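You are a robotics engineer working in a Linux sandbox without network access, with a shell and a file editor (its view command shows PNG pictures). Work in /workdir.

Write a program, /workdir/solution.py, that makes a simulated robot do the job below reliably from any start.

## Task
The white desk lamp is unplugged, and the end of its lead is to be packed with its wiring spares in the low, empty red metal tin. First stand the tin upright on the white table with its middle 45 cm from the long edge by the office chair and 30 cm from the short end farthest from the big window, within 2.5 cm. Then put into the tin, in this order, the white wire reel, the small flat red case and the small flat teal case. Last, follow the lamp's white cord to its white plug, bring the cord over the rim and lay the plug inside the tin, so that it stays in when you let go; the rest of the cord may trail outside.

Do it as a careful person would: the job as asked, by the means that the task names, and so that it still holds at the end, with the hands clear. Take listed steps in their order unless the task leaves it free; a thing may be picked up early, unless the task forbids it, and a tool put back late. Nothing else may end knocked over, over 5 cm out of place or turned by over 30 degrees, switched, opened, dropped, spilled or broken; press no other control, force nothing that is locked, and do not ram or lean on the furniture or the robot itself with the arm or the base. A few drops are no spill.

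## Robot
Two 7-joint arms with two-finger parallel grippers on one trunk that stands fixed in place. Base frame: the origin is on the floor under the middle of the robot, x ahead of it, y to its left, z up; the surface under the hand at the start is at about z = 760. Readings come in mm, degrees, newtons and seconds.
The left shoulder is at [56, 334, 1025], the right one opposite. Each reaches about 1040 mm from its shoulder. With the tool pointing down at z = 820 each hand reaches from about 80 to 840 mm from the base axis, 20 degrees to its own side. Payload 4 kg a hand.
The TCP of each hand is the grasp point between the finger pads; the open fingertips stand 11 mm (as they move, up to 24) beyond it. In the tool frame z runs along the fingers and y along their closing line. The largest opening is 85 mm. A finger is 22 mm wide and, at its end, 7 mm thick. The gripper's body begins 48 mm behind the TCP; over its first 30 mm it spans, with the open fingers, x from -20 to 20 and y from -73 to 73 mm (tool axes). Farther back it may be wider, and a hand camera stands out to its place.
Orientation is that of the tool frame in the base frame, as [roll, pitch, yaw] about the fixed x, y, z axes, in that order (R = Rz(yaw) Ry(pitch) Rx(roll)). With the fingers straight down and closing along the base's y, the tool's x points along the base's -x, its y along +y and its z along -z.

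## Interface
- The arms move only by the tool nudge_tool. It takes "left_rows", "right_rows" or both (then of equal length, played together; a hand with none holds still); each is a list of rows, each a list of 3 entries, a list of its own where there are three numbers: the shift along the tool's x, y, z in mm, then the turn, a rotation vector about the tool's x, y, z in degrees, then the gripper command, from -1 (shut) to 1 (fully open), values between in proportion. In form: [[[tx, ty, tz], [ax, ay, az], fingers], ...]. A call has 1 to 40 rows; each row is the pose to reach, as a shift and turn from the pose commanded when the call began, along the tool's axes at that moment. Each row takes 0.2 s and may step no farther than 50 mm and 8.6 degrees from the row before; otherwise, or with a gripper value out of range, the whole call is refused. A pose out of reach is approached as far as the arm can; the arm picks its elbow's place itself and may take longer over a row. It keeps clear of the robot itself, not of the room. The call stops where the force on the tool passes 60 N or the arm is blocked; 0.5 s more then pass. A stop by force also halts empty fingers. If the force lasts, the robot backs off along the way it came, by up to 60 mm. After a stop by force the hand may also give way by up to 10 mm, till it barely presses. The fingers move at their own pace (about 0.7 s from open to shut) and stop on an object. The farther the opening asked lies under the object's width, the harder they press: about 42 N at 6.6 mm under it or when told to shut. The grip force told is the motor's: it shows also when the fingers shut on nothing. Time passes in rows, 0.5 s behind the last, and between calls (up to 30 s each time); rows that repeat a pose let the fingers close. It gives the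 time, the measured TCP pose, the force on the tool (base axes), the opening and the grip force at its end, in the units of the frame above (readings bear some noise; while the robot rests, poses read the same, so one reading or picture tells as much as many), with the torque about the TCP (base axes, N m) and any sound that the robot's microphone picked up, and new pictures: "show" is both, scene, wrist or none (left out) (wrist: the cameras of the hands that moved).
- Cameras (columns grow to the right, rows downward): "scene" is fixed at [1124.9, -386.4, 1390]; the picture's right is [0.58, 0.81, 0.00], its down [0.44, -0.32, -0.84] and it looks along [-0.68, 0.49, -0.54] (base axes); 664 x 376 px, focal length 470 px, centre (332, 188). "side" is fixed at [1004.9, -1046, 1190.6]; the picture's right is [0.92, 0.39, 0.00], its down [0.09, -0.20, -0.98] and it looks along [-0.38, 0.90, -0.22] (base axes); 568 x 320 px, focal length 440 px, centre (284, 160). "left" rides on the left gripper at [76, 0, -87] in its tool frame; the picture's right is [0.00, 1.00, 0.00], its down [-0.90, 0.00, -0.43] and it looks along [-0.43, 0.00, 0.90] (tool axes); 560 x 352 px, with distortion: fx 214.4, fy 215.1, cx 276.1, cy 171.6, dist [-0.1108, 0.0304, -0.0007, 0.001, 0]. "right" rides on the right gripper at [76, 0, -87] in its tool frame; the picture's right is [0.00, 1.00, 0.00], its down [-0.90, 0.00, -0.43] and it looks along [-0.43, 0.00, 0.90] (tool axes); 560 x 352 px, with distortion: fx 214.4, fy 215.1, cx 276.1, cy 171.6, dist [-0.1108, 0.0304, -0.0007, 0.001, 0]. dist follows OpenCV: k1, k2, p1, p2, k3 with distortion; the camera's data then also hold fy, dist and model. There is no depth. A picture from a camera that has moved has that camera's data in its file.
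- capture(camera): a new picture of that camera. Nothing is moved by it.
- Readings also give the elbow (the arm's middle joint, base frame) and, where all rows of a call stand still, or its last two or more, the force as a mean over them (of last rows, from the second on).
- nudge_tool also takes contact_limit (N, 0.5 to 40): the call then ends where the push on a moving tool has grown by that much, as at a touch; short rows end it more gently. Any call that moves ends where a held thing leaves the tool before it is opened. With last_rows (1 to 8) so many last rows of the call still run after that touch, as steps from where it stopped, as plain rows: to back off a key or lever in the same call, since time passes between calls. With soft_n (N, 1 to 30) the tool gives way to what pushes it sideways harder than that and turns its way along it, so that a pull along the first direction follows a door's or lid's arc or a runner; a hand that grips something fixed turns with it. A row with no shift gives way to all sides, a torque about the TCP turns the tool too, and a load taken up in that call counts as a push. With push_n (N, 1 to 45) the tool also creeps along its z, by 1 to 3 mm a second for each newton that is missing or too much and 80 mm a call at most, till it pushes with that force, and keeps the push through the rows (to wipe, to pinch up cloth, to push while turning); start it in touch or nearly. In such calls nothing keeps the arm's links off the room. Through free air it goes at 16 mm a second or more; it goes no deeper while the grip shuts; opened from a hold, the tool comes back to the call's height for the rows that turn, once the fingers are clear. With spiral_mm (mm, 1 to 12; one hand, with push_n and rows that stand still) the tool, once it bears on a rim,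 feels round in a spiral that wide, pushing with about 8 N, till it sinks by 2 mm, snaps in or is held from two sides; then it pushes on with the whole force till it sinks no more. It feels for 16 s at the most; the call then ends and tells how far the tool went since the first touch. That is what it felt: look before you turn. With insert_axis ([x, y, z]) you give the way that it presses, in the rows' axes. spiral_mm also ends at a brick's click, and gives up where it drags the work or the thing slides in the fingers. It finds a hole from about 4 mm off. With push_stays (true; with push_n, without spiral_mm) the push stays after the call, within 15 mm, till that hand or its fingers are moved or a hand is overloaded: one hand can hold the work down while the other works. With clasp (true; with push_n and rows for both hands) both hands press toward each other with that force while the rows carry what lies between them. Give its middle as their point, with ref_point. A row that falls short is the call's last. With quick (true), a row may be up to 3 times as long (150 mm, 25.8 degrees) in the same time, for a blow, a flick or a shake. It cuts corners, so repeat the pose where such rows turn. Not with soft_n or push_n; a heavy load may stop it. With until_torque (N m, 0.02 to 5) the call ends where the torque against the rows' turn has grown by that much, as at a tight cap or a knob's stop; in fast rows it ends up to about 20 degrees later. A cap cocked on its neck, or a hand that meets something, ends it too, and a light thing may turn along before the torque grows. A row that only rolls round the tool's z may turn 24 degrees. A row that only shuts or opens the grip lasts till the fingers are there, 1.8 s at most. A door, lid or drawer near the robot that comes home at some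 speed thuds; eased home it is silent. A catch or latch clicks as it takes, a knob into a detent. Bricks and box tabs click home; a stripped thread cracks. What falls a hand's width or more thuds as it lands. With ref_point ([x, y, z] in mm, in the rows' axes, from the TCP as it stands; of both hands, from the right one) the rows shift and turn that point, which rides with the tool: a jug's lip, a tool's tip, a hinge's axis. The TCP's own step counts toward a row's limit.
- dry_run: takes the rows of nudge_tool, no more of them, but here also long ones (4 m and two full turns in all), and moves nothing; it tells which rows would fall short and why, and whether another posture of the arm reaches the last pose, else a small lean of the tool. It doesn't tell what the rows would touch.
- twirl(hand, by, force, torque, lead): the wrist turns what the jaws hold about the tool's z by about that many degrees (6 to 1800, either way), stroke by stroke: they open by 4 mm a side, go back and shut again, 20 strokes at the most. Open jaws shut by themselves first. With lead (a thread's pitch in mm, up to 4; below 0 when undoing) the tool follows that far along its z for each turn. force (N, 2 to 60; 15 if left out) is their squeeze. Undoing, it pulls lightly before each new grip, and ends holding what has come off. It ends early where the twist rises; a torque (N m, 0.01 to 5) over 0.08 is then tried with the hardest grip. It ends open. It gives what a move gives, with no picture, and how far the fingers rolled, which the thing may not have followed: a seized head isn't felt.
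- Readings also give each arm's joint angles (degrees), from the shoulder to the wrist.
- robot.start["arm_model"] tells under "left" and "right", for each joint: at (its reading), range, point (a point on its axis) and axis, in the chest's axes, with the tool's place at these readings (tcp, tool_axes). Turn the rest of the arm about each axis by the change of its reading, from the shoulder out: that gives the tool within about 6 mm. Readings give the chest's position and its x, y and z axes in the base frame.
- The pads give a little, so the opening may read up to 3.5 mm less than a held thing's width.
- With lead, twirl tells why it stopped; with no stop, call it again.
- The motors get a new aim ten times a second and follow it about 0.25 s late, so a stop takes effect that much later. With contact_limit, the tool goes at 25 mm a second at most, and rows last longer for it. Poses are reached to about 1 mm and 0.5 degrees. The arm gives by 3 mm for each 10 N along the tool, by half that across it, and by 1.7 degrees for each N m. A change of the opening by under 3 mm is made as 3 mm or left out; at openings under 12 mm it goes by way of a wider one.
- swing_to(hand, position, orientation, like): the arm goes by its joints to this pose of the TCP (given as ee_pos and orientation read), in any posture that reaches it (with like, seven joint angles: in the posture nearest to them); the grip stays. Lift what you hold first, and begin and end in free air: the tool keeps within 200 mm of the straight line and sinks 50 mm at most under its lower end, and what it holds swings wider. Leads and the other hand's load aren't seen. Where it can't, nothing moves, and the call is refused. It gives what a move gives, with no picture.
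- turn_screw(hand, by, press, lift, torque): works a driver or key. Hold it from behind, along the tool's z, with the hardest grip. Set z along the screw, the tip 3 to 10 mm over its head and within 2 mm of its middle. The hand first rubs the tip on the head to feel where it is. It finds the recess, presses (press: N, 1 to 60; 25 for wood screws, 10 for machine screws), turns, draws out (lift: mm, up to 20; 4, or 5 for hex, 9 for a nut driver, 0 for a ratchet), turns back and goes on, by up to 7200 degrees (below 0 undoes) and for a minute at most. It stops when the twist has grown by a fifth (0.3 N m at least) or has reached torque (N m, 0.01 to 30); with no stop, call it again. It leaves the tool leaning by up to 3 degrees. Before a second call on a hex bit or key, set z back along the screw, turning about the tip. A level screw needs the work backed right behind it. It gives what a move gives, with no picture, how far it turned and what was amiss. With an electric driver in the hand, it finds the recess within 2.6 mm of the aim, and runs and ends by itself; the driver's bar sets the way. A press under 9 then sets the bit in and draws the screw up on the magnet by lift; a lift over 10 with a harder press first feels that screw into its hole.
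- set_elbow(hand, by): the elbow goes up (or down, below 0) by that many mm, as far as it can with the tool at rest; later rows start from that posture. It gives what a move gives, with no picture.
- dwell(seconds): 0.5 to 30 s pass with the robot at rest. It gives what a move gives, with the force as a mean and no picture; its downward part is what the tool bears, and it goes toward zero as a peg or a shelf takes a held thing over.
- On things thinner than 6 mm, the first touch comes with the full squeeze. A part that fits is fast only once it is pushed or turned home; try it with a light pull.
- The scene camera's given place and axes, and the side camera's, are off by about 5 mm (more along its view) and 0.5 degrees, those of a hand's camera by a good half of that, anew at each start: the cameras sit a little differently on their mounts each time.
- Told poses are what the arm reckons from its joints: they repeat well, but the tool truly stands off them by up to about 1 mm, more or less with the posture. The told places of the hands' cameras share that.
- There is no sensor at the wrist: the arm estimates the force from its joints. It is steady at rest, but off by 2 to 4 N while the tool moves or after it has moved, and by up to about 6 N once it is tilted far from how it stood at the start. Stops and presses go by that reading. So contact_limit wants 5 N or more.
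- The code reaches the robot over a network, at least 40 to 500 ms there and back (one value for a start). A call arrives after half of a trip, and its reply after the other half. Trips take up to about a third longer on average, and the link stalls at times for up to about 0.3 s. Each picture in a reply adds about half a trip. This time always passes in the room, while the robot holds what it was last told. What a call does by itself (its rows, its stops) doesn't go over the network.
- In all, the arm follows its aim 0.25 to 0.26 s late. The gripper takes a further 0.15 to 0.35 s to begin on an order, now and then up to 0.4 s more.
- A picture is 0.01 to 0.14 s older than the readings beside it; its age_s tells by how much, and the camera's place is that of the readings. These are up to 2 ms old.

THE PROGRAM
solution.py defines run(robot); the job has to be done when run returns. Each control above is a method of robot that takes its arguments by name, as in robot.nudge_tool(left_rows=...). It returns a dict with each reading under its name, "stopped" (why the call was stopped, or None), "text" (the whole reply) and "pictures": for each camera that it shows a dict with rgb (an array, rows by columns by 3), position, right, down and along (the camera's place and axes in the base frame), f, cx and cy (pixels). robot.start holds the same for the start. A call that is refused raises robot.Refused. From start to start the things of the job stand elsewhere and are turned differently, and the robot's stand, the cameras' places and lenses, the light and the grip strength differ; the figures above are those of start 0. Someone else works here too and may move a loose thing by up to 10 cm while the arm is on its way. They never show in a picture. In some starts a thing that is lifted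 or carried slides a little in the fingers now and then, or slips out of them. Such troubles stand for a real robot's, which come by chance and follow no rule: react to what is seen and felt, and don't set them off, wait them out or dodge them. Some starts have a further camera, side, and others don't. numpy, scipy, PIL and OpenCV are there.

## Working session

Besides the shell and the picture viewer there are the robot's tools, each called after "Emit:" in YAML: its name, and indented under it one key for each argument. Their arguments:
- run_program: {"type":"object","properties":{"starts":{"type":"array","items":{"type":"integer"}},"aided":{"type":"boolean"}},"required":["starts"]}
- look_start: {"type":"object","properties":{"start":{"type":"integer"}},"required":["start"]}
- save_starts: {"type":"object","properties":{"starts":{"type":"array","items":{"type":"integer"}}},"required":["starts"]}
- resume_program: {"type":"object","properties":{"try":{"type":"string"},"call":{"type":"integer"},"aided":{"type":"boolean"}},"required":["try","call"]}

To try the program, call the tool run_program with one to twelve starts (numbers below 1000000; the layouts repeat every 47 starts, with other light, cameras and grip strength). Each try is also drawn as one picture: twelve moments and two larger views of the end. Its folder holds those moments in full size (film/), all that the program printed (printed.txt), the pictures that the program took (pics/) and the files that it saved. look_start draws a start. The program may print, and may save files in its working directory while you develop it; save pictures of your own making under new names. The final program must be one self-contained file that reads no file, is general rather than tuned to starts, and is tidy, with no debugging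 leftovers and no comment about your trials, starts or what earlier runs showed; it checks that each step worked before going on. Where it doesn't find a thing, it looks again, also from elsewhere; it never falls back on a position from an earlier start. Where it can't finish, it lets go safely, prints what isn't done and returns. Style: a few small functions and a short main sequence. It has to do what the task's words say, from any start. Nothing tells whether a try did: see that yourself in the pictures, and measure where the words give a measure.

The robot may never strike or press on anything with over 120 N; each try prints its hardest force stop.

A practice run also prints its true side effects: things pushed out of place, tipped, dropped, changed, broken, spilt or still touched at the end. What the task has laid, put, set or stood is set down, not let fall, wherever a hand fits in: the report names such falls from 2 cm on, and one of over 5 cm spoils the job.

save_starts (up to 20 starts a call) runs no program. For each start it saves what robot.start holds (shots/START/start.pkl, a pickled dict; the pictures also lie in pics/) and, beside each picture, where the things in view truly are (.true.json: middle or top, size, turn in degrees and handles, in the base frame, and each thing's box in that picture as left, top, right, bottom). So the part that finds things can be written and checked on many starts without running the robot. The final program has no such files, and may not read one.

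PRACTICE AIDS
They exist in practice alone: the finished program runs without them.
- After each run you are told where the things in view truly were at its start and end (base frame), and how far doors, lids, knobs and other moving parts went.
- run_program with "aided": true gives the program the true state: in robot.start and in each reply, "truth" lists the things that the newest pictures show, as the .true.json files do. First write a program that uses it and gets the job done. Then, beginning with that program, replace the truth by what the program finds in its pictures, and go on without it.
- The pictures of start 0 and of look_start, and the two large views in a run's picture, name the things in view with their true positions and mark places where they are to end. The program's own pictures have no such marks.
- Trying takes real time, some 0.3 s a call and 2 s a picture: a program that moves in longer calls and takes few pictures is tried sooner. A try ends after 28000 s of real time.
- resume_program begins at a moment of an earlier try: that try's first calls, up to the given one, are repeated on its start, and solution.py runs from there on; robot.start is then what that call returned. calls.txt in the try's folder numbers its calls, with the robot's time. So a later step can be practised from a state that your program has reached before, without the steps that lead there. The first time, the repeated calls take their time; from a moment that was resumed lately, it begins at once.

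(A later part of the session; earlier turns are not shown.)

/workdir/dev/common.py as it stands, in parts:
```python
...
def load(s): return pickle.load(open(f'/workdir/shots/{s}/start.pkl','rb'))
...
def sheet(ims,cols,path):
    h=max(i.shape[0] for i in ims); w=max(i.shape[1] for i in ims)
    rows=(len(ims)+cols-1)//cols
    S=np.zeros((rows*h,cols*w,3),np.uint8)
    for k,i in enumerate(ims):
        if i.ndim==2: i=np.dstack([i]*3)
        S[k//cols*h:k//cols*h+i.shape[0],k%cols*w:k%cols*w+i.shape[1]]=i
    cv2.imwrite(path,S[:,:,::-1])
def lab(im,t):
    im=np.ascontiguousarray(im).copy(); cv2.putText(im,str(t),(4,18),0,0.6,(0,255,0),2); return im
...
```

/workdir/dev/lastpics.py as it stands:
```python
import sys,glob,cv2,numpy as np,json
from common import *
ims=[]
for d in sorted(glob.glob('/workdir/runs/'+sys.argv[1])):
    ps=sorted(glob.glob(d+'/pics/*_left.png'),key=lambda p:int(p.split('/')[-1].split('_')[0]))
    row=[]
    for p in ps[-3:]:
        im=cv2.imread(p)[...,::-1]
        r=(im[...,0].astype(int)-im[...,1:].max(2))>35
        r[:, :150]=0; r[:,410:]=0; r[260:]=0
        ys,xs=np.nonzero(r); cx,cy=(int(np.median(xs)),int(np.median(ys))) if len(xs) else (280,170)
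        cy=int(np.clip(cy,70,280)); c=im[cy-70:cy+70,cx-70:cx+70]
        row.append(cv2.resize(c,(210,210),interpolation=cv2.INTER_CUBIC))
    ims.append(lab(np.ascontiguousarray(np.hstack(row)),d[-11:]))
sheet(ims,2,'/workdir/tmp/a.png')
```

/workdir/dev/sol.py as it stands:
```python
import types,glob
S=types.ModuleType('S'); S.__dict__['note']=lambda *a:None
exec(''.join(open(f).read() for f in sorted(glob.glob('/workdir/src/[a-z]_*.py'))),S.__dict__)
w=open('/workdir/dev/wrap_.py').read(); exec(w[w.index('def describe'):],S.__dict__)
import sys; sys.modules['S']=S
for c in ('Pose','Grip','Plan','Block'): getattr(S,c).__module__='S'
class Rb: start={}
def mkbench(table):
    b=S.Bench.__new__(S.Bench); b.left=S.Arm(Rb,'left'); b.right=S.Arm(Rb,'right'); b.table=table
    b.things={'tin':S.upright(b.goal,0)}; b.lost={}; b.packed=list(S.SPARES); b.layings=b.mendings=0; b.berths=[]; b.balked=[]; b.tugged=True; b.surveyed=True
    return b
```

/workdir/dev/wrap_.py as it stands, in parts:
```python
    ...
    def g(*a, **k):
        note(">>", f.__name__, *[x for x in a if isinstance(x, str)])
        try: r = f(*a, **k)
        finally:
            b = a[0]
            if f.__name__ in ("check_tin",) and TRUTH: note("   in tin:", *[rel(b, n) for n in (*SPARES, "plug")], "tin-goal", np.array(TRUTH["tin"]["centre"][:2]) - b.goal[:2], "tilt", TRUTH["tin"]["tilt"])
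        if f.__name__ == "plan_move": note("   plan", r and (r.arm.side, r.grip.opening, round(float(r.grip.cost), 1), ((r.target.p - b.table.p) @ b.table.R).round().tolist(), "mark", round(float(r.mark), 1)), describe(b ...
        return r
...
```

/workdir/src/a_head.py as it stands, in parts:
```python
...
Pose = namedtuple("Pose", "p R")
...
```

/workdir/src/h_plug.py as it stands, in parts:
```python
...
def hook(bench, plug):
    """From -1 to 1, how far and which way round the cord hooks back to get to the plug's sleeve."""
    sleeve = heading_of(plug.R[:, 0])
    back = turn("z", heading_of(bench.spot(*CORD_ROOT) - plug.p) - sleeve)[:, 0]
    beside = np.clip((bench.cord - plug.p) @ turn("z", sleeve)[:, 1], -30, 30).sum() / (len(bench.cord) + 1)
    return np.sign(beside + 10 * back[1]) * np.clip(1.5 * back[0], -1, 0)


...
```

View /workdir/tmp/a.png

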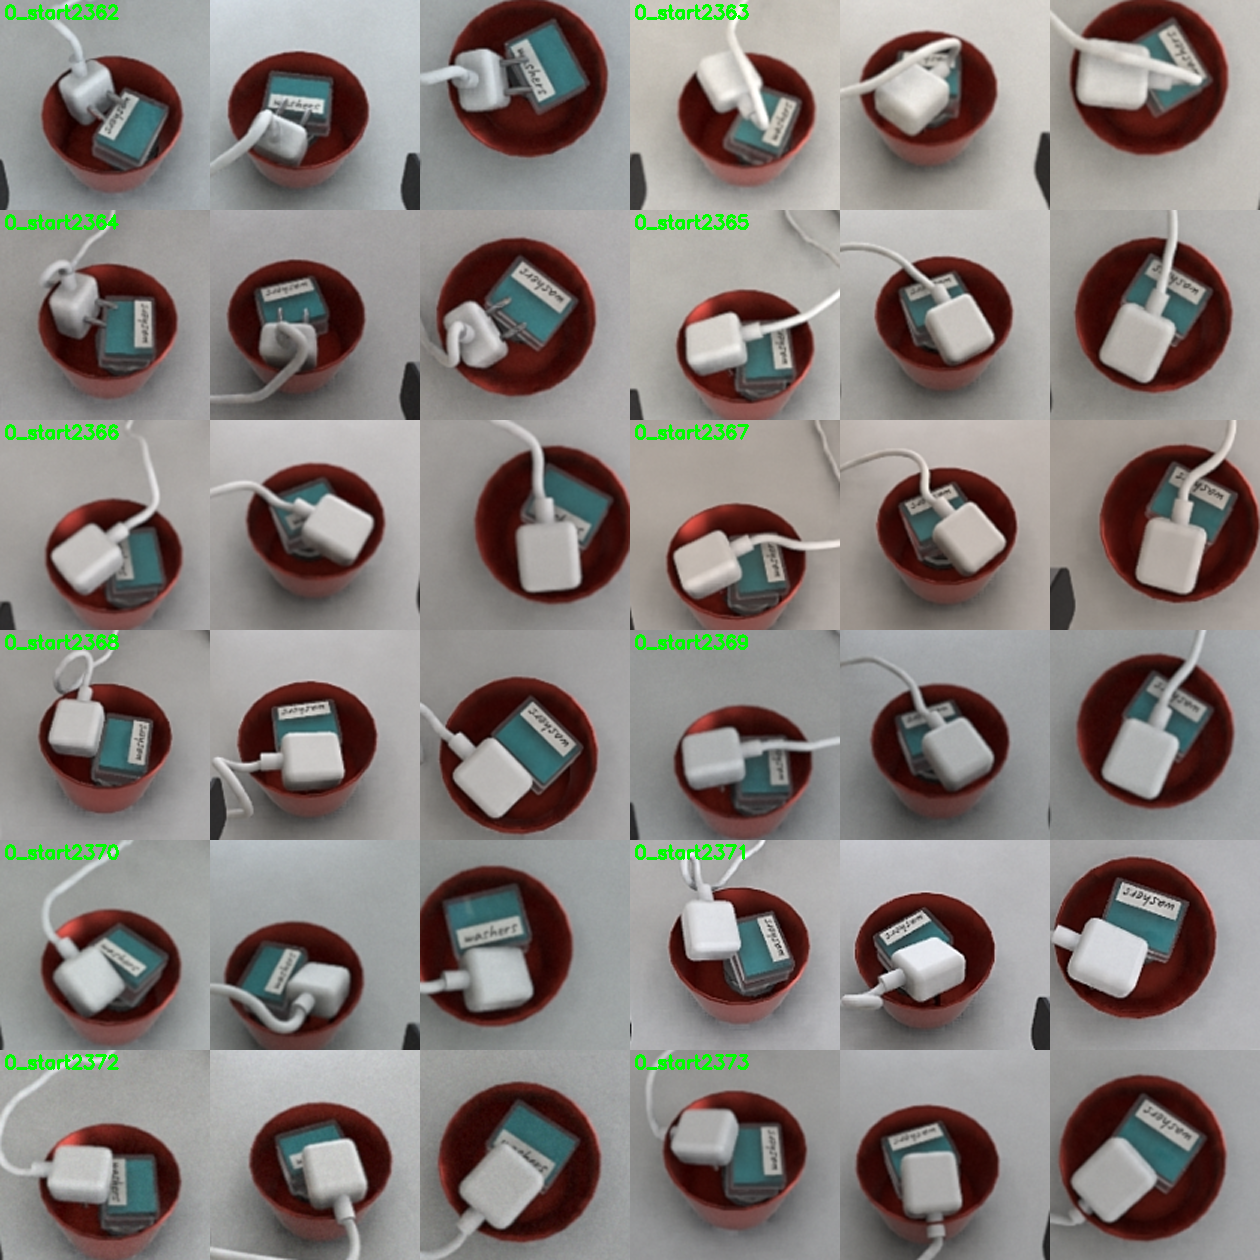

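Emit:
run_program:
  starts: [2374,2375,2376,2377,2378,2379,2380,2381,2382,2383,2384,2385]

```text
start 2374: the program ran to its end; ended at 340 s after 189 calls; force stops 0; side effects: none; picture: runs/061_start2374/film.png
truly, at the start (base frame, mm): scrap tin middle [537.0, 190.0, 790.0], turned 46.0 degrees; art table top top [1153.0, -403.0, 760.0], turned -45.0 degrees; wire reel middle [682.0, -164.0, 770.0], turned 48.0 degrees; clip case middle [450.0, -57.0, 767.0], turned 28.0 degrees; washer case middle [793.0, -45.0, 767.0], turned -151.0 degrees; desk lamp plug middle [1034.0, 521.0, 780.0], turned -135.0 degrees
truly, at the end (base frame, mm): scrap tin middle [820.0, 149.0, 790.0], turned 44.0 degrees; wire reel middle [829.0, 142.0, 774.0], turned 44.0 degrees; clip case middle [828.0, 140.0, 791.0], turned 41.0 degrees; washer case middle [830.0, 137.0, 805.0], turned -138.0 degrees; desk lamp plug middle [808.0, 164.0, 818.0], turned -1.0 degrees
truly, parts that move: desk lamp head turns from 0 (shut) to 70 (open) degrees: -0 at the start, -0 to -0 on the way, -0 at the end; desk lamp switch slides from 0 (shut) to 16 (open) mm: 0 at the start, 0 to 0 on the way, 0 at the end
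Trouble in laying the plug into the tin: the plug left the fingers.
The tin stands at its place, packed.

start 2375: the program ran to its end; ended at 332 s after 168 calls; force stops 0; side effects: none; picture: runs/061_start2375/film.png
truly, at the start (base frame, mm): scrap tin middle [585.0, 170.0, 790.0], turned -61.0 degrees; art table top top [1153.0, -474.0, 760.0], turned -45.0 degrees; wire reel middle [825.0, -76.0, 770.0], turned -70.0 degrees; clip case middle [571.0, -8.0, 767.0], turned -93.0 degrees; washer case middle [897.0, -250.0, 767.0], turned -42.0 degrees; desk lamp plug middle [934.0, 5.0, 780.0], turned 36.0 degrees
truly, at the end (base frame, mm): scrap tin middle [832.0, 79.0, 790.0], turned -74.0 degrees; art table top top [1153.0, -474.0, 760.0], turned -45.0 degrees; wire reel middle [836.0, 68.0, 774.0], turned -107.0 degrees; clip case middle [837.0, 68.0, 791.0], turned -158.0 degrees; washer case middle [838.0, 65.0, 805.0], turned -158.0 degrees; desk lamp plug middle [832.0, 96.0, 812.0], turned 37.0 degrees
truly, parts that move: desk lamp head turns from 0 (shut) to 70 (open) degrees: -0 at the start, -0 to -0 on the way, -0 at the end; desk lamp switch slides from 0 (shut) to 16 (open) mm: 0 at the start, 0 to 0 on the way, 0 at the end; stapler arm turns from 0 (shut) to 9 (open) degrees: -0 at the start, -0 to -0 on the way, -0 at the end
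The tin stands at its place, packed.

start 2376: the program ran to its end; ended at 363 s after 169 calls; force stops 0; side effects: none; picture: runs/061_start2376/film.png
truly, at the start (base frame, mm): scrap tin middle [573.0, 61.0, 790.0], turned -81.0 degrees; art table top top [1153.0, -473.0, 760.0], turned -45.0 degrees; wire reel middle [544.0, -180.0, 770.0], turned 52.0 degrees; clip case middle [498.0, -76.0, 767.0], turned -26.0 degrees; washer case middle [879.0, -92.0, 767.0], turned 88.0 degrees; desk lamp plug middle [835.0, 215.0, 779.0], turned 163.0 degrees
truly, at the end (base frame, mm): scrap tin middle [817.0, 74.0, 790.0], turned -67.0 degrees; wire reel middle [824.0, 62.0, 774.0], turned 45.0 degrees; clip case middle [823.0, 64.0, 791.0], turned 37.0 degrees; washer case middle [824.0, 62.0, 805.0], turned 36.0 degrees; desk lamp plug middle [808.0, 88.0, 817.0], turned 160.0 degrees
truly, parts that move: desk lamp head turns from 0 (shut) to 70 (open) degrees: -0 at the start, -0 to -0 on the way, -0 at the end; desk lamp switch slides from 0 (shut) to 16 (open) mm: 0 at the start, 0 to 0 on the way, 0 at the end; stapler arm turns from 0 (shut) to 9 (open) degrees: -0 at the start, -0 to -0 on the way, -0 at the end
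The tin stands at its place, packed.

start 2377: the program ran to its end; ended at 326 s after 175 calls; force stops 0; side effects: none; picture: runs/061_start2377/film.png
truly, at the start (base frame, mm): scrap tin middle [538.0, 76.0, 790.0], turned 180.0 degrees; art table top top [1082.0, -403.0, 760.0], turned -45.0 degrees; wire reel middle [593.0, -261.0, 770.0], turned -9.0 degrees; clip case middle [675.0, -13.0, 767.0], turned -164.0 degrees; washer case middle [832.0, -151.0, 767.0], turned -143.0 degrees; desk lamp plug middle [890.0, 147.0, 779.0], turned -136.0 degrees
truly, at the end (base frame, mm): scrap tin middle [744.0, 142.0, 790.0], turned -168.0 degrees; wire reel middle [752.0, 132.0, 774.0], turned -18.0 degrees; clip case middle [752.0, 131.0, 791.0], turned -142.0 degrees; washer case middle [754.0, 130.0, 805.0], turned -141.0 degrees; desk lamp plug middle [742.0, 162.0, 813.0], turned -168.0 degrees
truly, parts that move: desk lamp head turns from 0 (shut) to 70 (open) degrees: -0 at the start, -0 to -0 on the way, -0 at the end; desk lamp switch slides from 0 (shut) to 16 (open) mm: 0 at the start, 0 to 0 on the way, 0 at the end; stapler arm turns from 0 (shut) to 9 (open) degrees: -0 at the start, -0 to -0 on the way, -0 at the end
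The tin stands at its place, packed.

start 2378: the program ran to its end; ended at 310 s after 167 calls; force stops 0; side effects: none; picture: runs/061_start2378/film.png
truly, at the start (base frame, mm): scrap tin middle [513.0, 191.0, 790.0], turned -43.0 degrees; wire reel middle [513.0, -184.0, 770.0], turned 156.0 degrees; clip case middle [556.0, 57.0, 767.0], turned -54.0 degrees; washer case middle [533.0, -264.0, 767.0], turned -121.0 degrees; desk lamp plug middle [667.0, 191.0, 781.0], turned 63.0 degrees
truly, at the end (base frame, mm): scrap tin middle [750.0, 72.0, 790.0], turned -43.0 degrees; wire reel middle [758.0, 61.0, 774.0], turned 151.0 degrees; clip case middle [758.0, 61.0, 791.0], turned -144.0 degrees; washer case middle [760.0, 59.0, 805.0], turned -143.0 degrees; desk lamp plug middle [734.0, 83.0, 810.0], turned 48.0 degrees
truly, parts that move: desk lamp head turns from 0 (shut) to 70 (open) degrees: -0 at the start, -0 to -0 on the way, -0 at the end; desk lamp switch slides from 0 (shut) to 16 (open) mm: 0 at the start, 0 to 0 on the way, 0 at the end
The tin stands at its place, packed.

start 2379: the program ran to its end; ended at 552 s after 238 calls; force stops 0; side effects: none; picture: runs/061_start2379/film.png
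truly, at the start (base frame, mm): scrap tin middle [832.0, 122.0, 790.0], turned 7.0 degrees; art table top top [1117.0, -367.0, 760.0], turned -45.0 degrees; wire reel middle [811.0, -118.0, 770.0], turned 13.0 degrees; clip case middle [562.0, -68.0, 767.0], turned -164.0 degrees; washer case middle [780.0, -48.0, 767.0], turned 132.0 degrees; desk lamp plug middle [1004.0, 563.0, 781.0], turned -123.0 degrees
truly, at the end (base frame, mm): scrap tin middle [789.0, 182.0, 790.0], turned 21.0 degrees; wire reel middle [799.0, 173.0, 774.0], turned -64.0 degrees; clip case middle [798.0, 172.0, 791.0], turned -137.0 degrees; washer case middle [800.0, 171.0, 805.0], turned -135.0 degrees; desk lamp plug middle [769.0, 194.0, 806.0], turned -43.0 degrees
truly, parts that move: desk lamp head turns from 0 (shut) to 70 (open) degrees: -0 at the start, -0 to -0 on the way, -0 at the end; desk lamp switch slides from 0 (shut) to 16 (open) mm: 0 at the start, 0 to 0 on the way, 0 at the end; stapler arm turns from 0 (shut) to 9 (open) degrees: -0 at the start, -0 to -0 on the way, -0 at the end
Trouble in laying the plug into the tin: the grip on the plug is 0 mm wide.
The tin stands at its place, packed.

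start 2380: the program ran to its end; ended at 471 s after 242 calls; force stops 0; side effects: none; picture: runs/061_start2380/film.png
truly, at the start (base frame, mm): scrap tin middle [649.0, -6.0, 790.0], turned 105.0 degrees; art table top top [1117.0, -438.0, 760.0], turned -45.0 degrees; wire reel middle [657.0, -350.0, 770.0], turned 149.0 degrees; clip case middle [423.0, 34.0, 767.0], turned -28.0 degrees; washer case middle [835.0, -100.0, 767.0], turned -19.0 degrees; desk lamp plug middle [1017.0, 497.0, 779.0], turned -85.0 degrees; thread spool middle [750.0, -354.0, 782.0], turned -45.0 degrees
truly, at the end (base frame, mm): scrap tin middle [788.0, 119.0, 790.0], turned 130.0 degrees; wire reel middle [799.0, 111.0, 774.0], turned 73.0 degrees; clip case middle [800.0, 110.0, 794.0], turned 51.0 degrees; washer case middle [802.0, 108.0, 808.0], turned -129.0 degrees; desk lamp plug middle [766.0, 124.0, 806.0], turned -39.0 degrees
truly, parts that move: desk lamp head turns from 0 (shut) to 70 (open) degrees: -0 at the start, -0 to -0 on the way, -0 at the end; desk lamp switch slides from 0 (shut) to 16 (open) mm: 0 at the start, 0 to 0 on the way, 0 at the end; stapler arm turns from 0 (shut) to 9 (open) degrees: -0 at the start, -0 to -0 on the way, -0 at the end
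Trouble in putting the reel into the tin: the reel isn't as it was last seen.
The tin stands at its place, packed.

start 2381: the program ran to its end; ended at 452 s after 223 calls; force stops 0; side effects: none; picture: runs/061_start2381/film.png
truly, at the start (base frame, mm): scrap tin middle [742.0, 336.0, 790.0], turned 89.0 degrees; art table top top [1153.0, -403.0, 760.0], turned -45.0 degrees; wire reel middle [747.0, -272.0, 770.0], turned -145.0 degrees; clip case middle [702.0, -112.0, 767.0], turned -7.0 degrees; washer case middle [815.0, -121.0, 767.0], turned -91.0 degrees; desk lamp plug middle [962.0, 111.0, 779.0], turned 24.0 degrees
truly, at the end (base frame, mm): scrap tin middle [813.0, 137.0, 790.0], turned 63.0 degrees; art table top top [1153.0, -403.0, 760.0], turned -45.0 degrees; wire reel middle [820.0, 126.0, 774.0], turned 128.0 degrees; clip case middle [819.0, 128.0, 791.0], turned 28.0 degrees; washer case middle [819.0, 123.0, 805.0], turned -156.0 degrees; desk lamp plug middle [807.0, 160.0, 814.0], turned 111.0 degrees
truly, parts that move: desk lamp head turns from 0 (shut) to 70 (open) degrees: -0 at the start, -0 to -0 on the way, -0 at the end; desk lamp switch slides from 0 (shut) to 16 (open) mm: 0 at the start, 0 to 0 on the way, 0 at the end; stapler arm turns from 0 (shut) to 9 (open) degrees: -0 at the start, -0 to -0 on the way, -0 at the end
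Trouble in laying the plug into the tin: the plug doesn't lie down in the tin.
The tin stands at its place, packed.

start 2382: the program ran to its end; ended at 827 s after 373 calls; force stops 0; side effects: none; picture: runs/061_start2382/film.png
truly, at the start (base frame, mm): scrap tin middle [661.0, 33.0, 790.0], turned 157.0 degrees; art table top top [1082.0, -474.0, 760.0], turned -45.0 degrees; wire reel middle [657.0, -347.0, 770.0], turned -141.0 degrees; clip case middle [310.0, -64.0, 767.0], turned 136.0 degrees; washer case middle [767.0, -87.0, 767.0], turned -91.0 degrees; desk lamp plug middle [842.0, 153.0, 779.0], turned 23.0 degrees
truly, at the end (base frame, mm): scrap tin middle [753.0, 65.0, 790.0], turned 172.0 degrees; wire reel middle [762.0, 55.0, 774.0], turned 162.0 degrees; clip case middle [762.0, 57.0, 791.0], turned -131.0 degrees; washer case middle [765.0, 55.0, 805.0], turned -131.0 degrees; desk lamp plug middle [748.0, 83.0, 828.0], turned 51.0 degrees
truly, parts that move: desk lamp head turns from 0 (shut) to 70 (open) degrees: -0 at the start, -0 to -0 on the way, -0 at the end; desk lamp switch slides from 0 (shut) to 16 (open) mm: 0 at the start, 0 to 0 on the way, 0 at the end
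Trouble in putting the reel into the tin: the reel isn't as it was last seen.
Trouble in laying the plug into the tin: the plug doesn't go down into the tin.
Trouble in laying the plug into the tin: the plug left the fingers.
Trouble in laying the plug into the tin: the plug doesn't lie down in the tin.
Trouble in laying the plug into the tin: the plug doesn't lie down in the tin.
The tin stands at its place, packed.

start 2383: the program ran to its end; ended at 420 s after 224 calls; force stops 0; side effects: none; picture: runs/061_start2383/film.png
truly, at the start (base frame, mm): scrap tin middle [589.0, 73.0, 790.0], turned 178.0 degrees; art table top top [1082.0, -474.0, 760.0], turned -45.0 degrees; wire reel middle [319.0, -63.0, 770.0], turned 134.0 degrees; clip case middle [390.0, -88.0, 767.0], turned -147.0 degrees; washer case middle [513.0, -162.0, 767.0], turned -104.0 degrees; desk lamp plug middle [683.0, 230.0, 779.0], turned 180.0 degrees
truly, at the end (base frame, mm): scrap tin middle [747.0, 72.0, 790.0], turned 168.0 degrees; art table top top [1082.0, -474.0, 760.0], turned -45.0 degrees; wire reel middle [737.0, 64.0, 774.0], turned 86.0 degrees; clip case middle [744.0, 65.0, 791.0], turned -168.0 degrees; washer case middle [736.0, 63.0, 805.0], turned -139.0 degrees; desk lamp plug middle [736.0, 91.0, 814.0], turned -150.0 degrees
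truly, parts that move: desk lamp head turns from 0 (shut) to 70 (open) degrees: -0 at the start, -0 to -0 on the way, -0 at the end; desk lamp switch slides from 0 (shut) to 16 (open) mm: 0 at the start, 0 to 0 on the way, 0 at the end
Trouble in putting the reel into the tin: the reel left the fingers.
Trouble in putting the teal case into the tin: the teal case left the fingers.
Trouble in standing the tin at its place: the tin isn't as it was last seen.
The tin stands at its place, packed.

start 2384: the program ran to its end; ended at 415 s after 213 calls; force stops 0; side effects: none; picture: runs/061_start2384/film.png
truly, at the start (base frame, mm): scrap tin middle [621.0, 47.0, 790.0], turned 32.0 degrees; art table top top [1117.0, -438.0, 760.0], turned -45.0 degrees; wire reel middle [717.0, -115.0, 770.0], turned -86.0 degrees; clip case middle [352.0, -34.0, 767.0], turned 153.0 degrees; washer case middle [745.0, -197.0, 767.0], turned -96.0 degrees; desk lamp plug middle [1020.0, 496.0, 776.0], turned -69.0 degrees
truly, at the end (base frame, mm): scrap tin middle [787.0, 109.0, 790.0], turned 46.0 degrees; wire reel middle [797.0, 99.0, 774.0], turned -113.0 degrees; clip case middle [795.0, 99.0, 791.0], turned -143.0 degrees; washer case middle [797.0, 96.0, 805.0], turned -142.0 degrees; desk lamp plug middle [775.0, 121.0, 817.0], turned 28.0 degrees
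truly, parts that move: desk lamp head turns from 0 (shut) to 70 (open) degrees: -0 at the start, -0 to -0 on the way, -0 at the end; desk lamp switch slides from 0 (shut) to 16 (open) mm: 0 at the start, 0 to 0 on the way, 0 at the end
Trouble in laying the plug into the tin: the plug doesn't lie down in the tin.
The tin stands at its place, packed.

start 2385: the program ran to its end; ended at 494 s after 222 calls; force stops 0; side effects: none; picture: runs/061_start2385/film.png
truly, at the start (base frame, mm): scrap tin middle [662.0, -82.0, 790.0], turned -9.0 degrees; art table top top [1082.0, -473.0, 760.0], turned -45.0 degrees; wire reel middle [637.0, -373.0, 770.0], turned -33.0 degrees; clip case middle [567.0, -169.0, 767.0], turned 173.0 degrees; washer case middle [735.0, -269.0, 767.0], turned -90.0 degrees; desk lamp plug middle [975.0, 457.0, 781.0], turned 105.0 degrees; thread spool middle [714.0, -389.0, 782.0], turned -45.0 degrees
truly, at the end (base frame, mm): scrap tin middle [756.0, 77.0, 790.0], turned 6.0 degrees; wire reel middle [765.0, 67.0, 774.0], turned -66.0 degrees; clip case middle [763.0, 66.0, 791.0], turned -146.0 degrees; washer case middle [765.0, 64.0, 805.0], turned -146.0 degrees; desk lamp plug middle [753.0, 104.0, 817.0], turned 133.0 degrees
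truly, parts that move: desk lamp head turns from 0 (shut) to 70 (open) degrees: -0 at the start, -0 to -0 on the way, -0 at the end; desk lamp switch slides from 0 (shut) to 16 (open) mm: 0 at the start, 0 to 0 on the way, 0 at the end
Trouble in putting the reel into the tin: the reel left the fingers.
Trouble in putting the red case into the tin: the red case isn't as it was last seen.
Trouble in putting the teal case into the tin: the teal case left the fingers.
The tin stands at its place, packed.
```

```bash
cd /workdir/dev; python lampang.py '061_*' | tr '\n' ';'; python lastpics.py '061_*'
```

```text
61_start2374 L24 first 1 last 3;61_start2375 L25 first 0 last 0;61_start2376 L26 first 1 last 1;61_start2377 L27 first 2 last 5;61_start2378 L28 first 0 last -1;61_start2379 L29 first 2 last 18;61_start2380 L30 first 0 last 8;61_start2381 L31 first 3 last 20;61_start2382 L32 first 1 last 36;61_start2383 L33 first 1 last 1;61_start2384 L34 first 0 last 23;61_start2385 L35 first 0 last 0;
```

View /workdir/tmp/a.png

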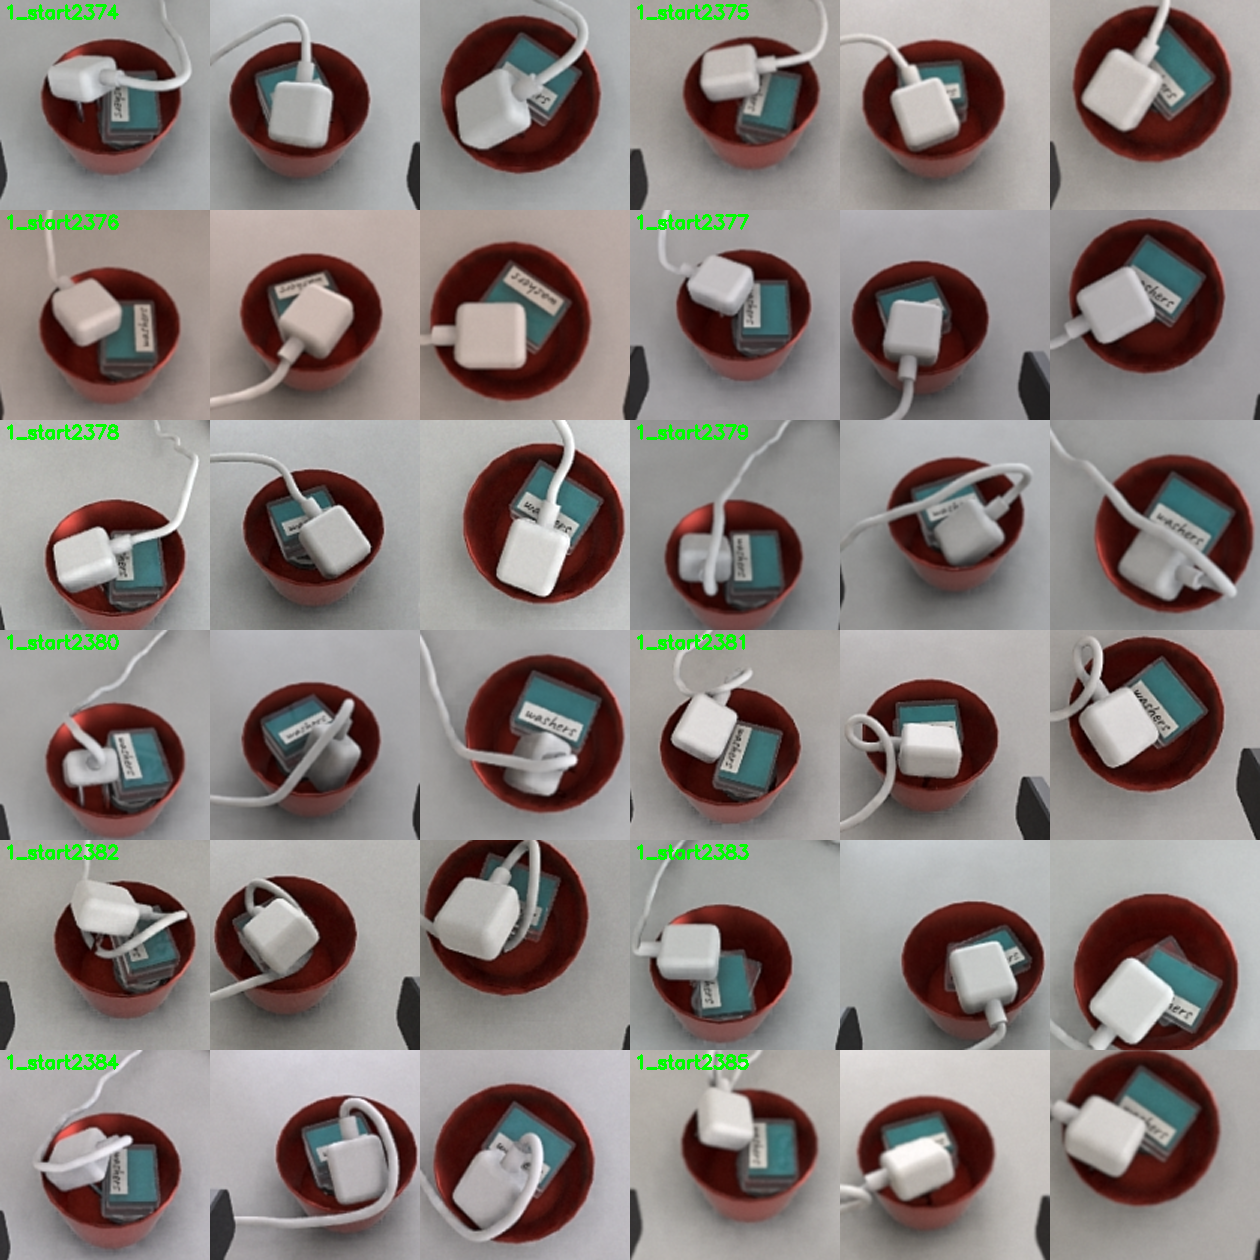

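```bash
cd /workdir; cat dev/show.py | head -20; grep -n "capture" runs/061_start2382/calls.txt | awk -F'[: ]+' '{printf "%s ", $2}'; echo; sed -n 1,3p runs/061_start2382/calls.txt | cut -c1-200; ls runs/061_start2382/pics | grep left.png | tr '\n' ' ' | sed 's/_left.png//g'
```

```text
import sys,pickle,glob
from common import *
ims=[]
for a in sys.argv[2:]:
    run,ns=a.split(':'); L={n:(w,o) for n,w,o in pickle.load(open(glob.glob(f'/workdir/runs/{run}')[0]+'/log.pkl','rb'))}
    for n in ns.split(','):
        n=list(L)[int(n)] if int(n)<0 else int(n)
        for k,p in L[n][1]['pictures'].items():
            ims.append(lab(p['rgb'],f'{run[-7:]} {n} {k}'))
sheet(ims,int(sys.argv[1]),'/workdir/tmp/a.png')
4 7 10 13 16 19 23 27 32 39 41 54 58 62 70 74 78 88 90 94 101 108 110 114 119 127 129 133 139 146 148 153 157 159 169 184 191 194 196 201 206 208 219 226 229 233 236 239 243 248 253 255 266 274 281 284 288 295 298 301 310 317 323 326 330 337 340 344 353 363 369 372 
1 6.7 s swing_to
2 15.7 s swing_to
3 18.0 s nudge_tool
000 006 010 013 017 021 024 029 034 040 049 052 068 073 078 088 110 112 116 124 133 135 139 145 154 156 161 168 175 177 183 187 190 201 218 226 229 232 237 243 245 257 265 268 273 276 279 284 289 294 297 308 317 324 327 332 339 342 346 355 362 369 372 376 383 387 392 401 411 418 421 
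```

```bash
cd /workdir/dev; cat > upics.py <<'E'
import sys,cv2
from common import *
ims=[]
for a in sys.argv[2:]:
    run,ns=a.split(':')
    for n in ns.split(','):
        im=cv2.imread(f'/workdir/runs/{run}/pics/{int(n):03d}_left.png')[10:290,130:430,::-1]
        ims.append(lab(np.ascontiguousarray(im),f'{run[-4:]} {n}'))
sheet(ims,int(sys.argv[1]),'/workdir/tmp/a.png')
E
python upics.py 5 061_start2382:078,088,110,218,226,232,243,257,268,276,297,308,317,324,327,355,362,369,372,401
```

```text
(no output)
```

View /workdir/tmp/a.png

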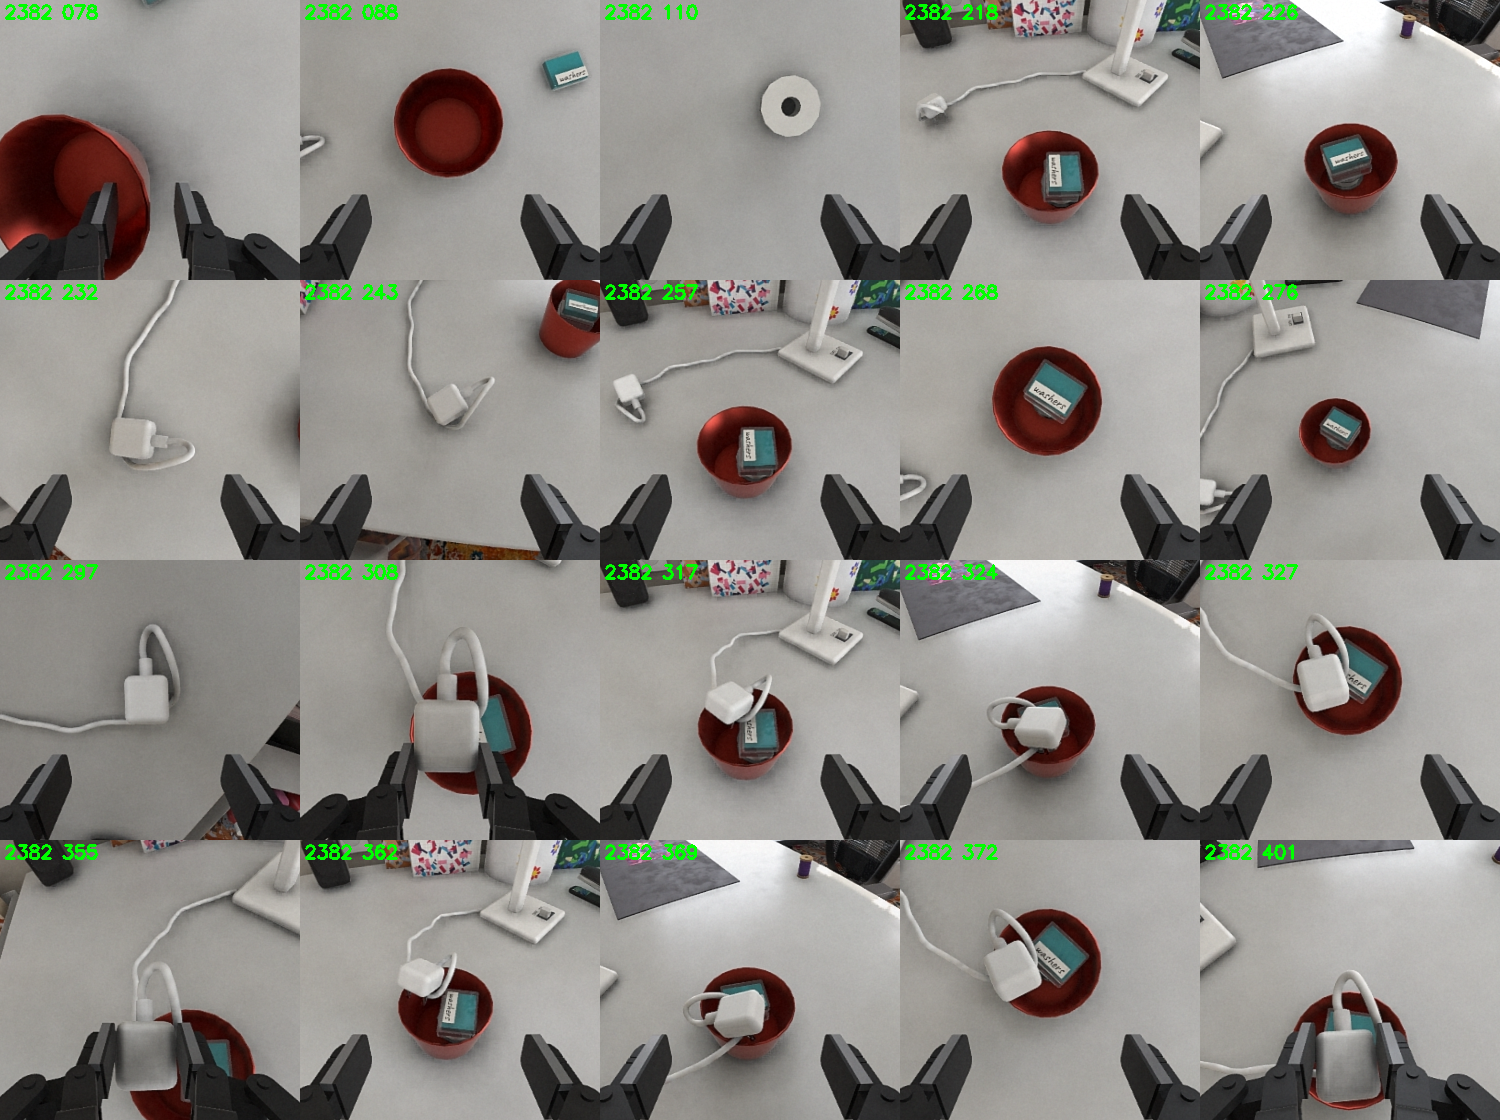

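```bash
cd /workdir/dev; python upics.py 5 061_start2382:017,021,024,029,034,040,049,052,183,187,190,201,218,229,237,245,279,284,289,294
```

```text
(no output)
```

View /workdir/tmp/a.png

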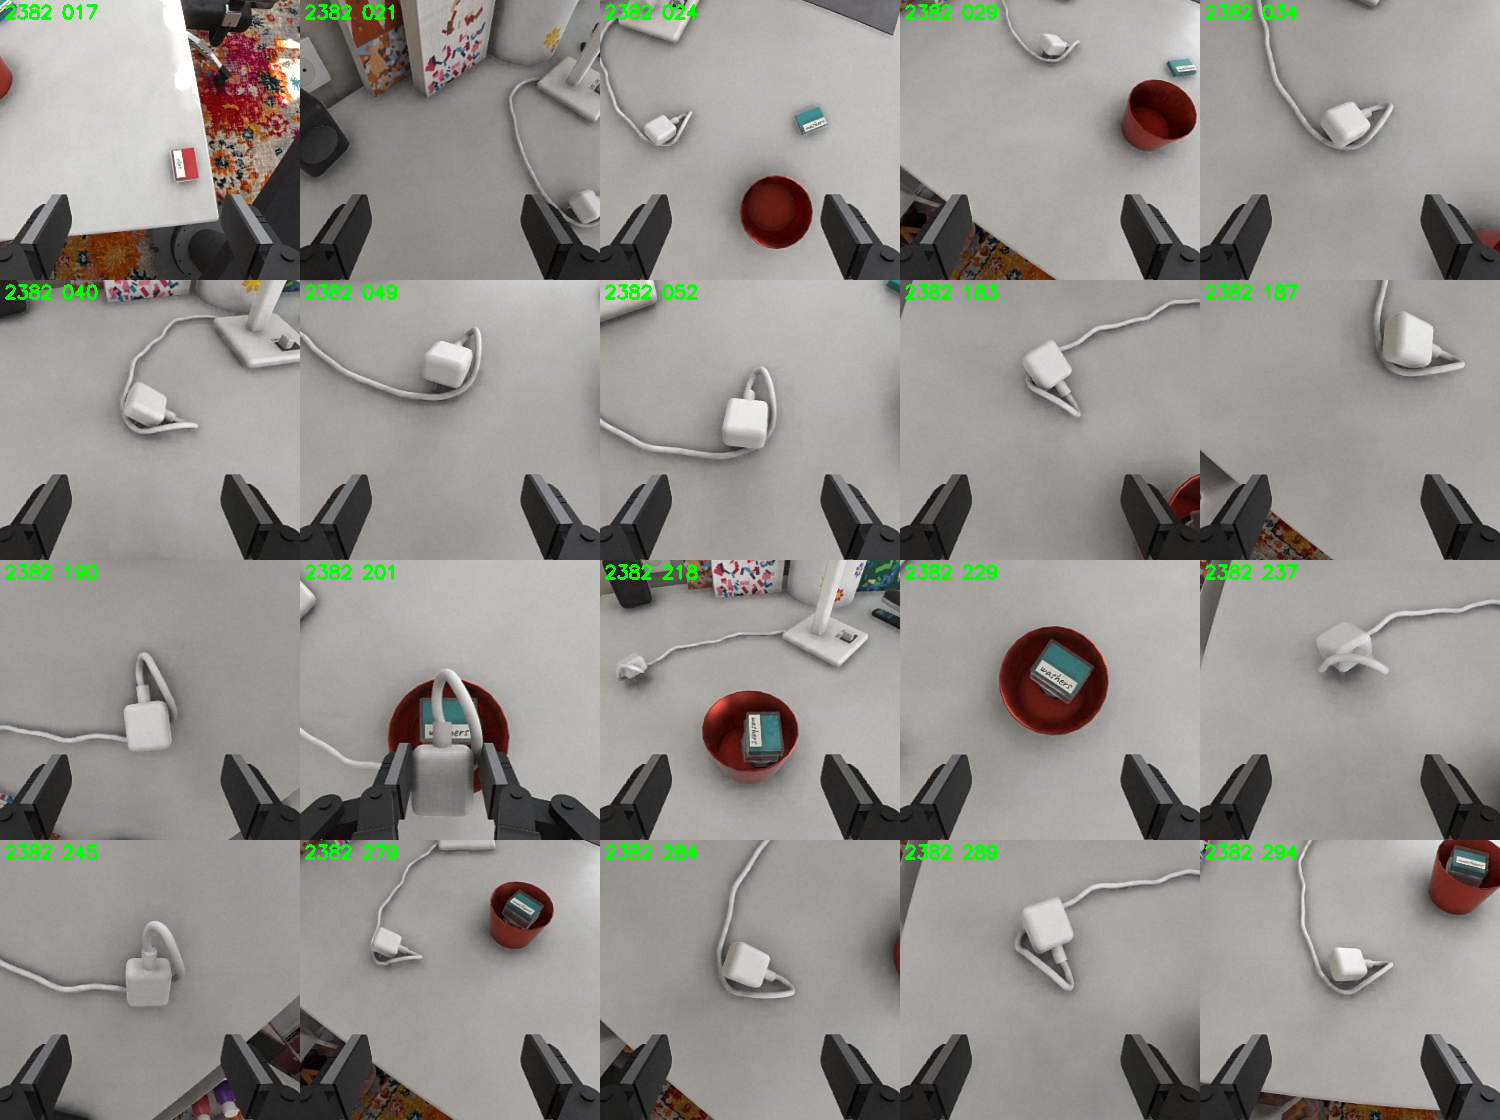

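```bash
cd /workdir/dev; python fits3.py '058_*' >/dev/null; python t62.py > /dev/null; cat > t64.py <<'E'
from sol import *
import pickle,numpy as np
F=pickle.load(open('/tmp/hook.pkl','rb')); ALL=pickle.load(open('fits3.pkl','rb'))
for f in sorted(F,key=lambda f:(f['L'],f['run'])):
    plug=S.Pose(*f['plug']); c=(f['cord']-plug.p)@plug.R; r=np.linalg.norm(c,axis=1)
    back=(c[:,0]<0)&(r<50); right=back&(c[:,1]<0); 
    if (right.sum()>=4 and abs(f['psi'])<110) or f['L'] in (10,31,32,46):
        later=[(g['grip'][:4],g['berth'],g['end'][2] if np.hypot(*g['end'][:2])<36 else 'OUT') for g in ALL if g['run']==f['run'] and g['k']>f['k']]
        print('L%02d'%f['L'],f['run'],f['k'],f['grip'][:4],f['berth'],'span %.0f psi %.0f back %d/%d lamp %.0f>%.0f'%(f['span'],f['psi'],right.sum(),back.sum(),f['l0'],f['l1']),'short %.0f h'%f['short'],f['end'][2] if np.hypot(*f['end'][:2])<36 else 'OUT',*later)
E
python t64.py | tr -d "'"; ls | tr '\n' ' '
```

```text
L03 052_708 1 slee (-75, 60, 0) span 318 psi -109 back 23/45 lamp 0>2 short 6 h 48
L09 038_244 1 side (90, 15, 0) span 320 psi 75 back 4/10 lamp 0>0 short 21 h 57
L09 054_761 1 side (90, 15, 0) span 316 psi 73 back 4/11 lamp 0>0 short 22 h 54
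L10 037_198 1 side (0, 15, 0) span 318 psi -47 back 0/0 lamp 0>4 short 8 h 55
L10 042_386 1 side (0, 15, 0) span 304 psi -88 back 4/22 lamp 9>40 short 21 h 60 (side, (75, 15, 0), 66) (side, (90, 15, 0), 63)
L10 045_433 1 side (0, 15, 0) span 320 psi -43 back 0/0 lamp 0>18 short 6 h 52
L10 045_480 1 side (0, 15, 0) span 312 psi -45 back 0/2 lamp 0>16 short 8 h 61 (side, (90, 15, 0), 60)
L10 056_762 1 side (0, 0, 0) span 293 psi -66 back 4/8 lamp 9>15 short 8 h 60
L11 054_763 1 side (0, 15, 0) span 338 psi -11 back 6/6 lamp 0>0 short 10 h 55
L14 038_249 1 side (0, 30, 15) span 317 psi -80 back 19/44 lamp 0>18 short 10 h 49
L14 052_719 1 side (0, 60, 0) span 316 psi -86 back 9/34 lamp 0>9 short 10 h 64 (slee, (0, 30, -45), 65) (slee, (-75, 45, -15), 57)
L14 056_766 1 side (0, 30, 0) span 312 psi -85 back 33/62 lamp 0>10 short 13 h 59
L28 039_310 1 side (0, 15, 0) span 430 psi -32 back 4/5 lamp 0>0 short 6 h 50
L28 055_780 1 side (0, 15, 0) span 431 psi -32 back 8/10 lamp 0>0 short 7 h 50
L30 038_265 1 slee (-75, 60, 0) span 321 psi -109 back 23/45 lamp 0>0 short 19 h 57 (slee, (-117, 89, 63), 51)
L30 039_312 1 slee (0, 30, 0) span 287 psi -91 back 36/63 lamp 0>3 short 10 h 55
L31 037_219 1 side (0, 15, 0) span 316 psi -58 back 0/0 lamp 0>16 short 16 h 60 (side, (90, 15, 0), 57)
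L31 052_736 1 side (0, 15, 0) span 305 psi -72 back 0/3 lamp 0>15 short 13 h 61 (side, (90, 15, 0), 57)
L32 037_220 1 side (0, 15, 0) span 310 psi -80 back 0/8 lamp 9>14 short 6 h 61 (side, (75, 15, 0), 60) (side, (90, 15, 15), 55)
L32 055_784 1 side (0, 0, 0) span 297 psi -79 back 1/19 lamp 1>12 short 9 h 66 (side, (90, 15, 0), 65) (side, (0, 15, 0), 71) (side, (90, 15, 0), 60)
L32 055_784 4 side (90, 15, 0) span 403 psi -17 back 1/1 lamp 23>23 short 20 h 60
L34 038_269 1 slee (0, 30, -15) span 298 psi -71 back 6/27 lamp 0>0 short 12 h 57
L34 055_786 1 side (0, 30, 15) span 310 psi -80 back 38/74 lamp 0>11 short 21 h 50
L35 038_270 1 side (90, 15, 0) span 324 psi 77 back 7/8 lamp 0>0 short 13 h 49
L35 052_740 1 side (90, 15, 0) span 325 psi 75 back 5/9 lamp 0>0 short 22 h 56
L46 055_798 1 side (0, 15, 0) span 299 psi -48 back 12/27 lamp 0>21 short 30 h OUT (side, (75, 30, 0), 70) (side, (90, 15, 15), 69) (side, (0, 0, 0), 59)
L46 055_798 2 side (75, 30, 0) span 349 psi -85 back 8/30 lamp 21>21 short 7 h 70 (side, (90, 15, 15), 69) (side, (0, 0, 0), 59)
bak build.sh cam_.py close.pkl clr.py common.py crop.py data.py dif.py ed.py endtruth.py ex1.py ex2.py ex3.py far.pkl far2.pkl final.sh fits.pkl fits2.pkl fits2_old.pkl fits3.pkl fits3.py fits3_bak.pkl flip.py forcemend.py fromdisk.py goalerr.py intin.pkl k.sh kin.py lampang.py lampfl.py lampt.py lampwatch.py last.py lastpics.py lay.py lib0.py mine.py mine2.py mine3.py mine4.py mine5.py mine6.py mine7.py mine8.py mine9.py mk_far.py mk_tin.py mkfar2.py mkfits.py n.sh p.sh pd.py pics.py plug.py rec.py res1.py res2.py res3.py res4.py res5.py res6.py res7.py res8.py res_lib.py show.py show1.py show2.py show3.py show4.py sol.py t1.py t10.py t11.py t12.py t13.py t14.py t15.py t16.py t17.py t18.py t19.py t2.py t20.py t21.py t22.py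 t23.py t24.py t25.py t26.py t27.py t3.py t30.py t31.py t32.py t33.py t34.py t35.py t4.py t40.py t5.py t50.py t51.py t52.py t53.py t54.py t6.py t60.py t61.py t62.py t63.py t64.py t7.py t70.py t71.py t72.py t73.py t74.py t75.py t8.py t80.py t81.py t9.py t_.py table.py tr.py trace_old.py upics.py wrap_.py 
```

```bash
cd /workdir/dev; cat > fetchpics.py <<'E'
import sys,pickle,glob,re
from common import *
ims=[]
for run in sys.argv[1:]:
    L=pickle.load(open(f'/workdir/runs/{run}/log.pkl','rb'))
    P=[(n,w,o) for n,w,o in L if 'left' in o['pictures']]
    i=[k for k,(n,w,o) in enumerate(P) if 'fetch_plug' in w]
    j=[k for k,(n,w,o) in enumerate(P) if 'lay_plug' in w]
    l=[k for k,(n,w,o) in enumerate(P) if 'lower_plug' in w]
    ks=(i[:2] if i else [j[0]]*2)+[j[0],j[1]]+l[:1]
    for k in ks:
        ims.append(lab(np.ascontiguousarray(P[k][2]['pictures']['left']['rgb'][40:320,130:430]),f'{run[:3]}_{run[9:]} {P[k][0]}'))
    for line in open(f'/workdir/runs/{run}/notes.txt'):
        if 'askew' in line: print(run,line[:150].strip()); break
sheet(ims,5,'/workdir/tmp/a.png')
E
python fetchpics.py 037_start220 055_start784 042_start386 045_start433 055_start798
```

```text
037_start220 plan ('left', 60, 5.6, [209.0, 610.0, 29.0], 'mark', -40.3) side askew 0 tip -0,4 tilt 31 lean -1 twist 58 gap 30 strain 8
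055_start784 plan ('left', 60, 7.3, [209.0, 610.0, 29.0], 'mark', -41.7) side askew 0 tip -10,4 tilt 32 lean 1 twist 55 gap 30 strain 7
042_start386 plan ('left', 60, 21.4, [278.0, 451.0, 64.0], 'mark', -45.8) side askew 11 tip 15,9 tilt 48 lean -1 twist 35 gap 30 BERTH yaw -0 dip 0 roll 0 tilt
045_start433 plan ('left', 60, 14.8, [283.0, 458.0, 64.0], 'mark', -54.3) side askew 11 tip 0,-4 tilt 44 lean -2 twist 36 gap 16 BERTH yaw 0 dip 0 roll 0 tilt 7
055_start798 plan ('left', 30, 15.5, [277.0, 456.0, 64.0], 'mark', -52.9) sleeve askew 0 tip 31,-6 tilt 65 lean -60 twist 71 gap 30 BERTH yaw 0 dip 30 roll -30
```

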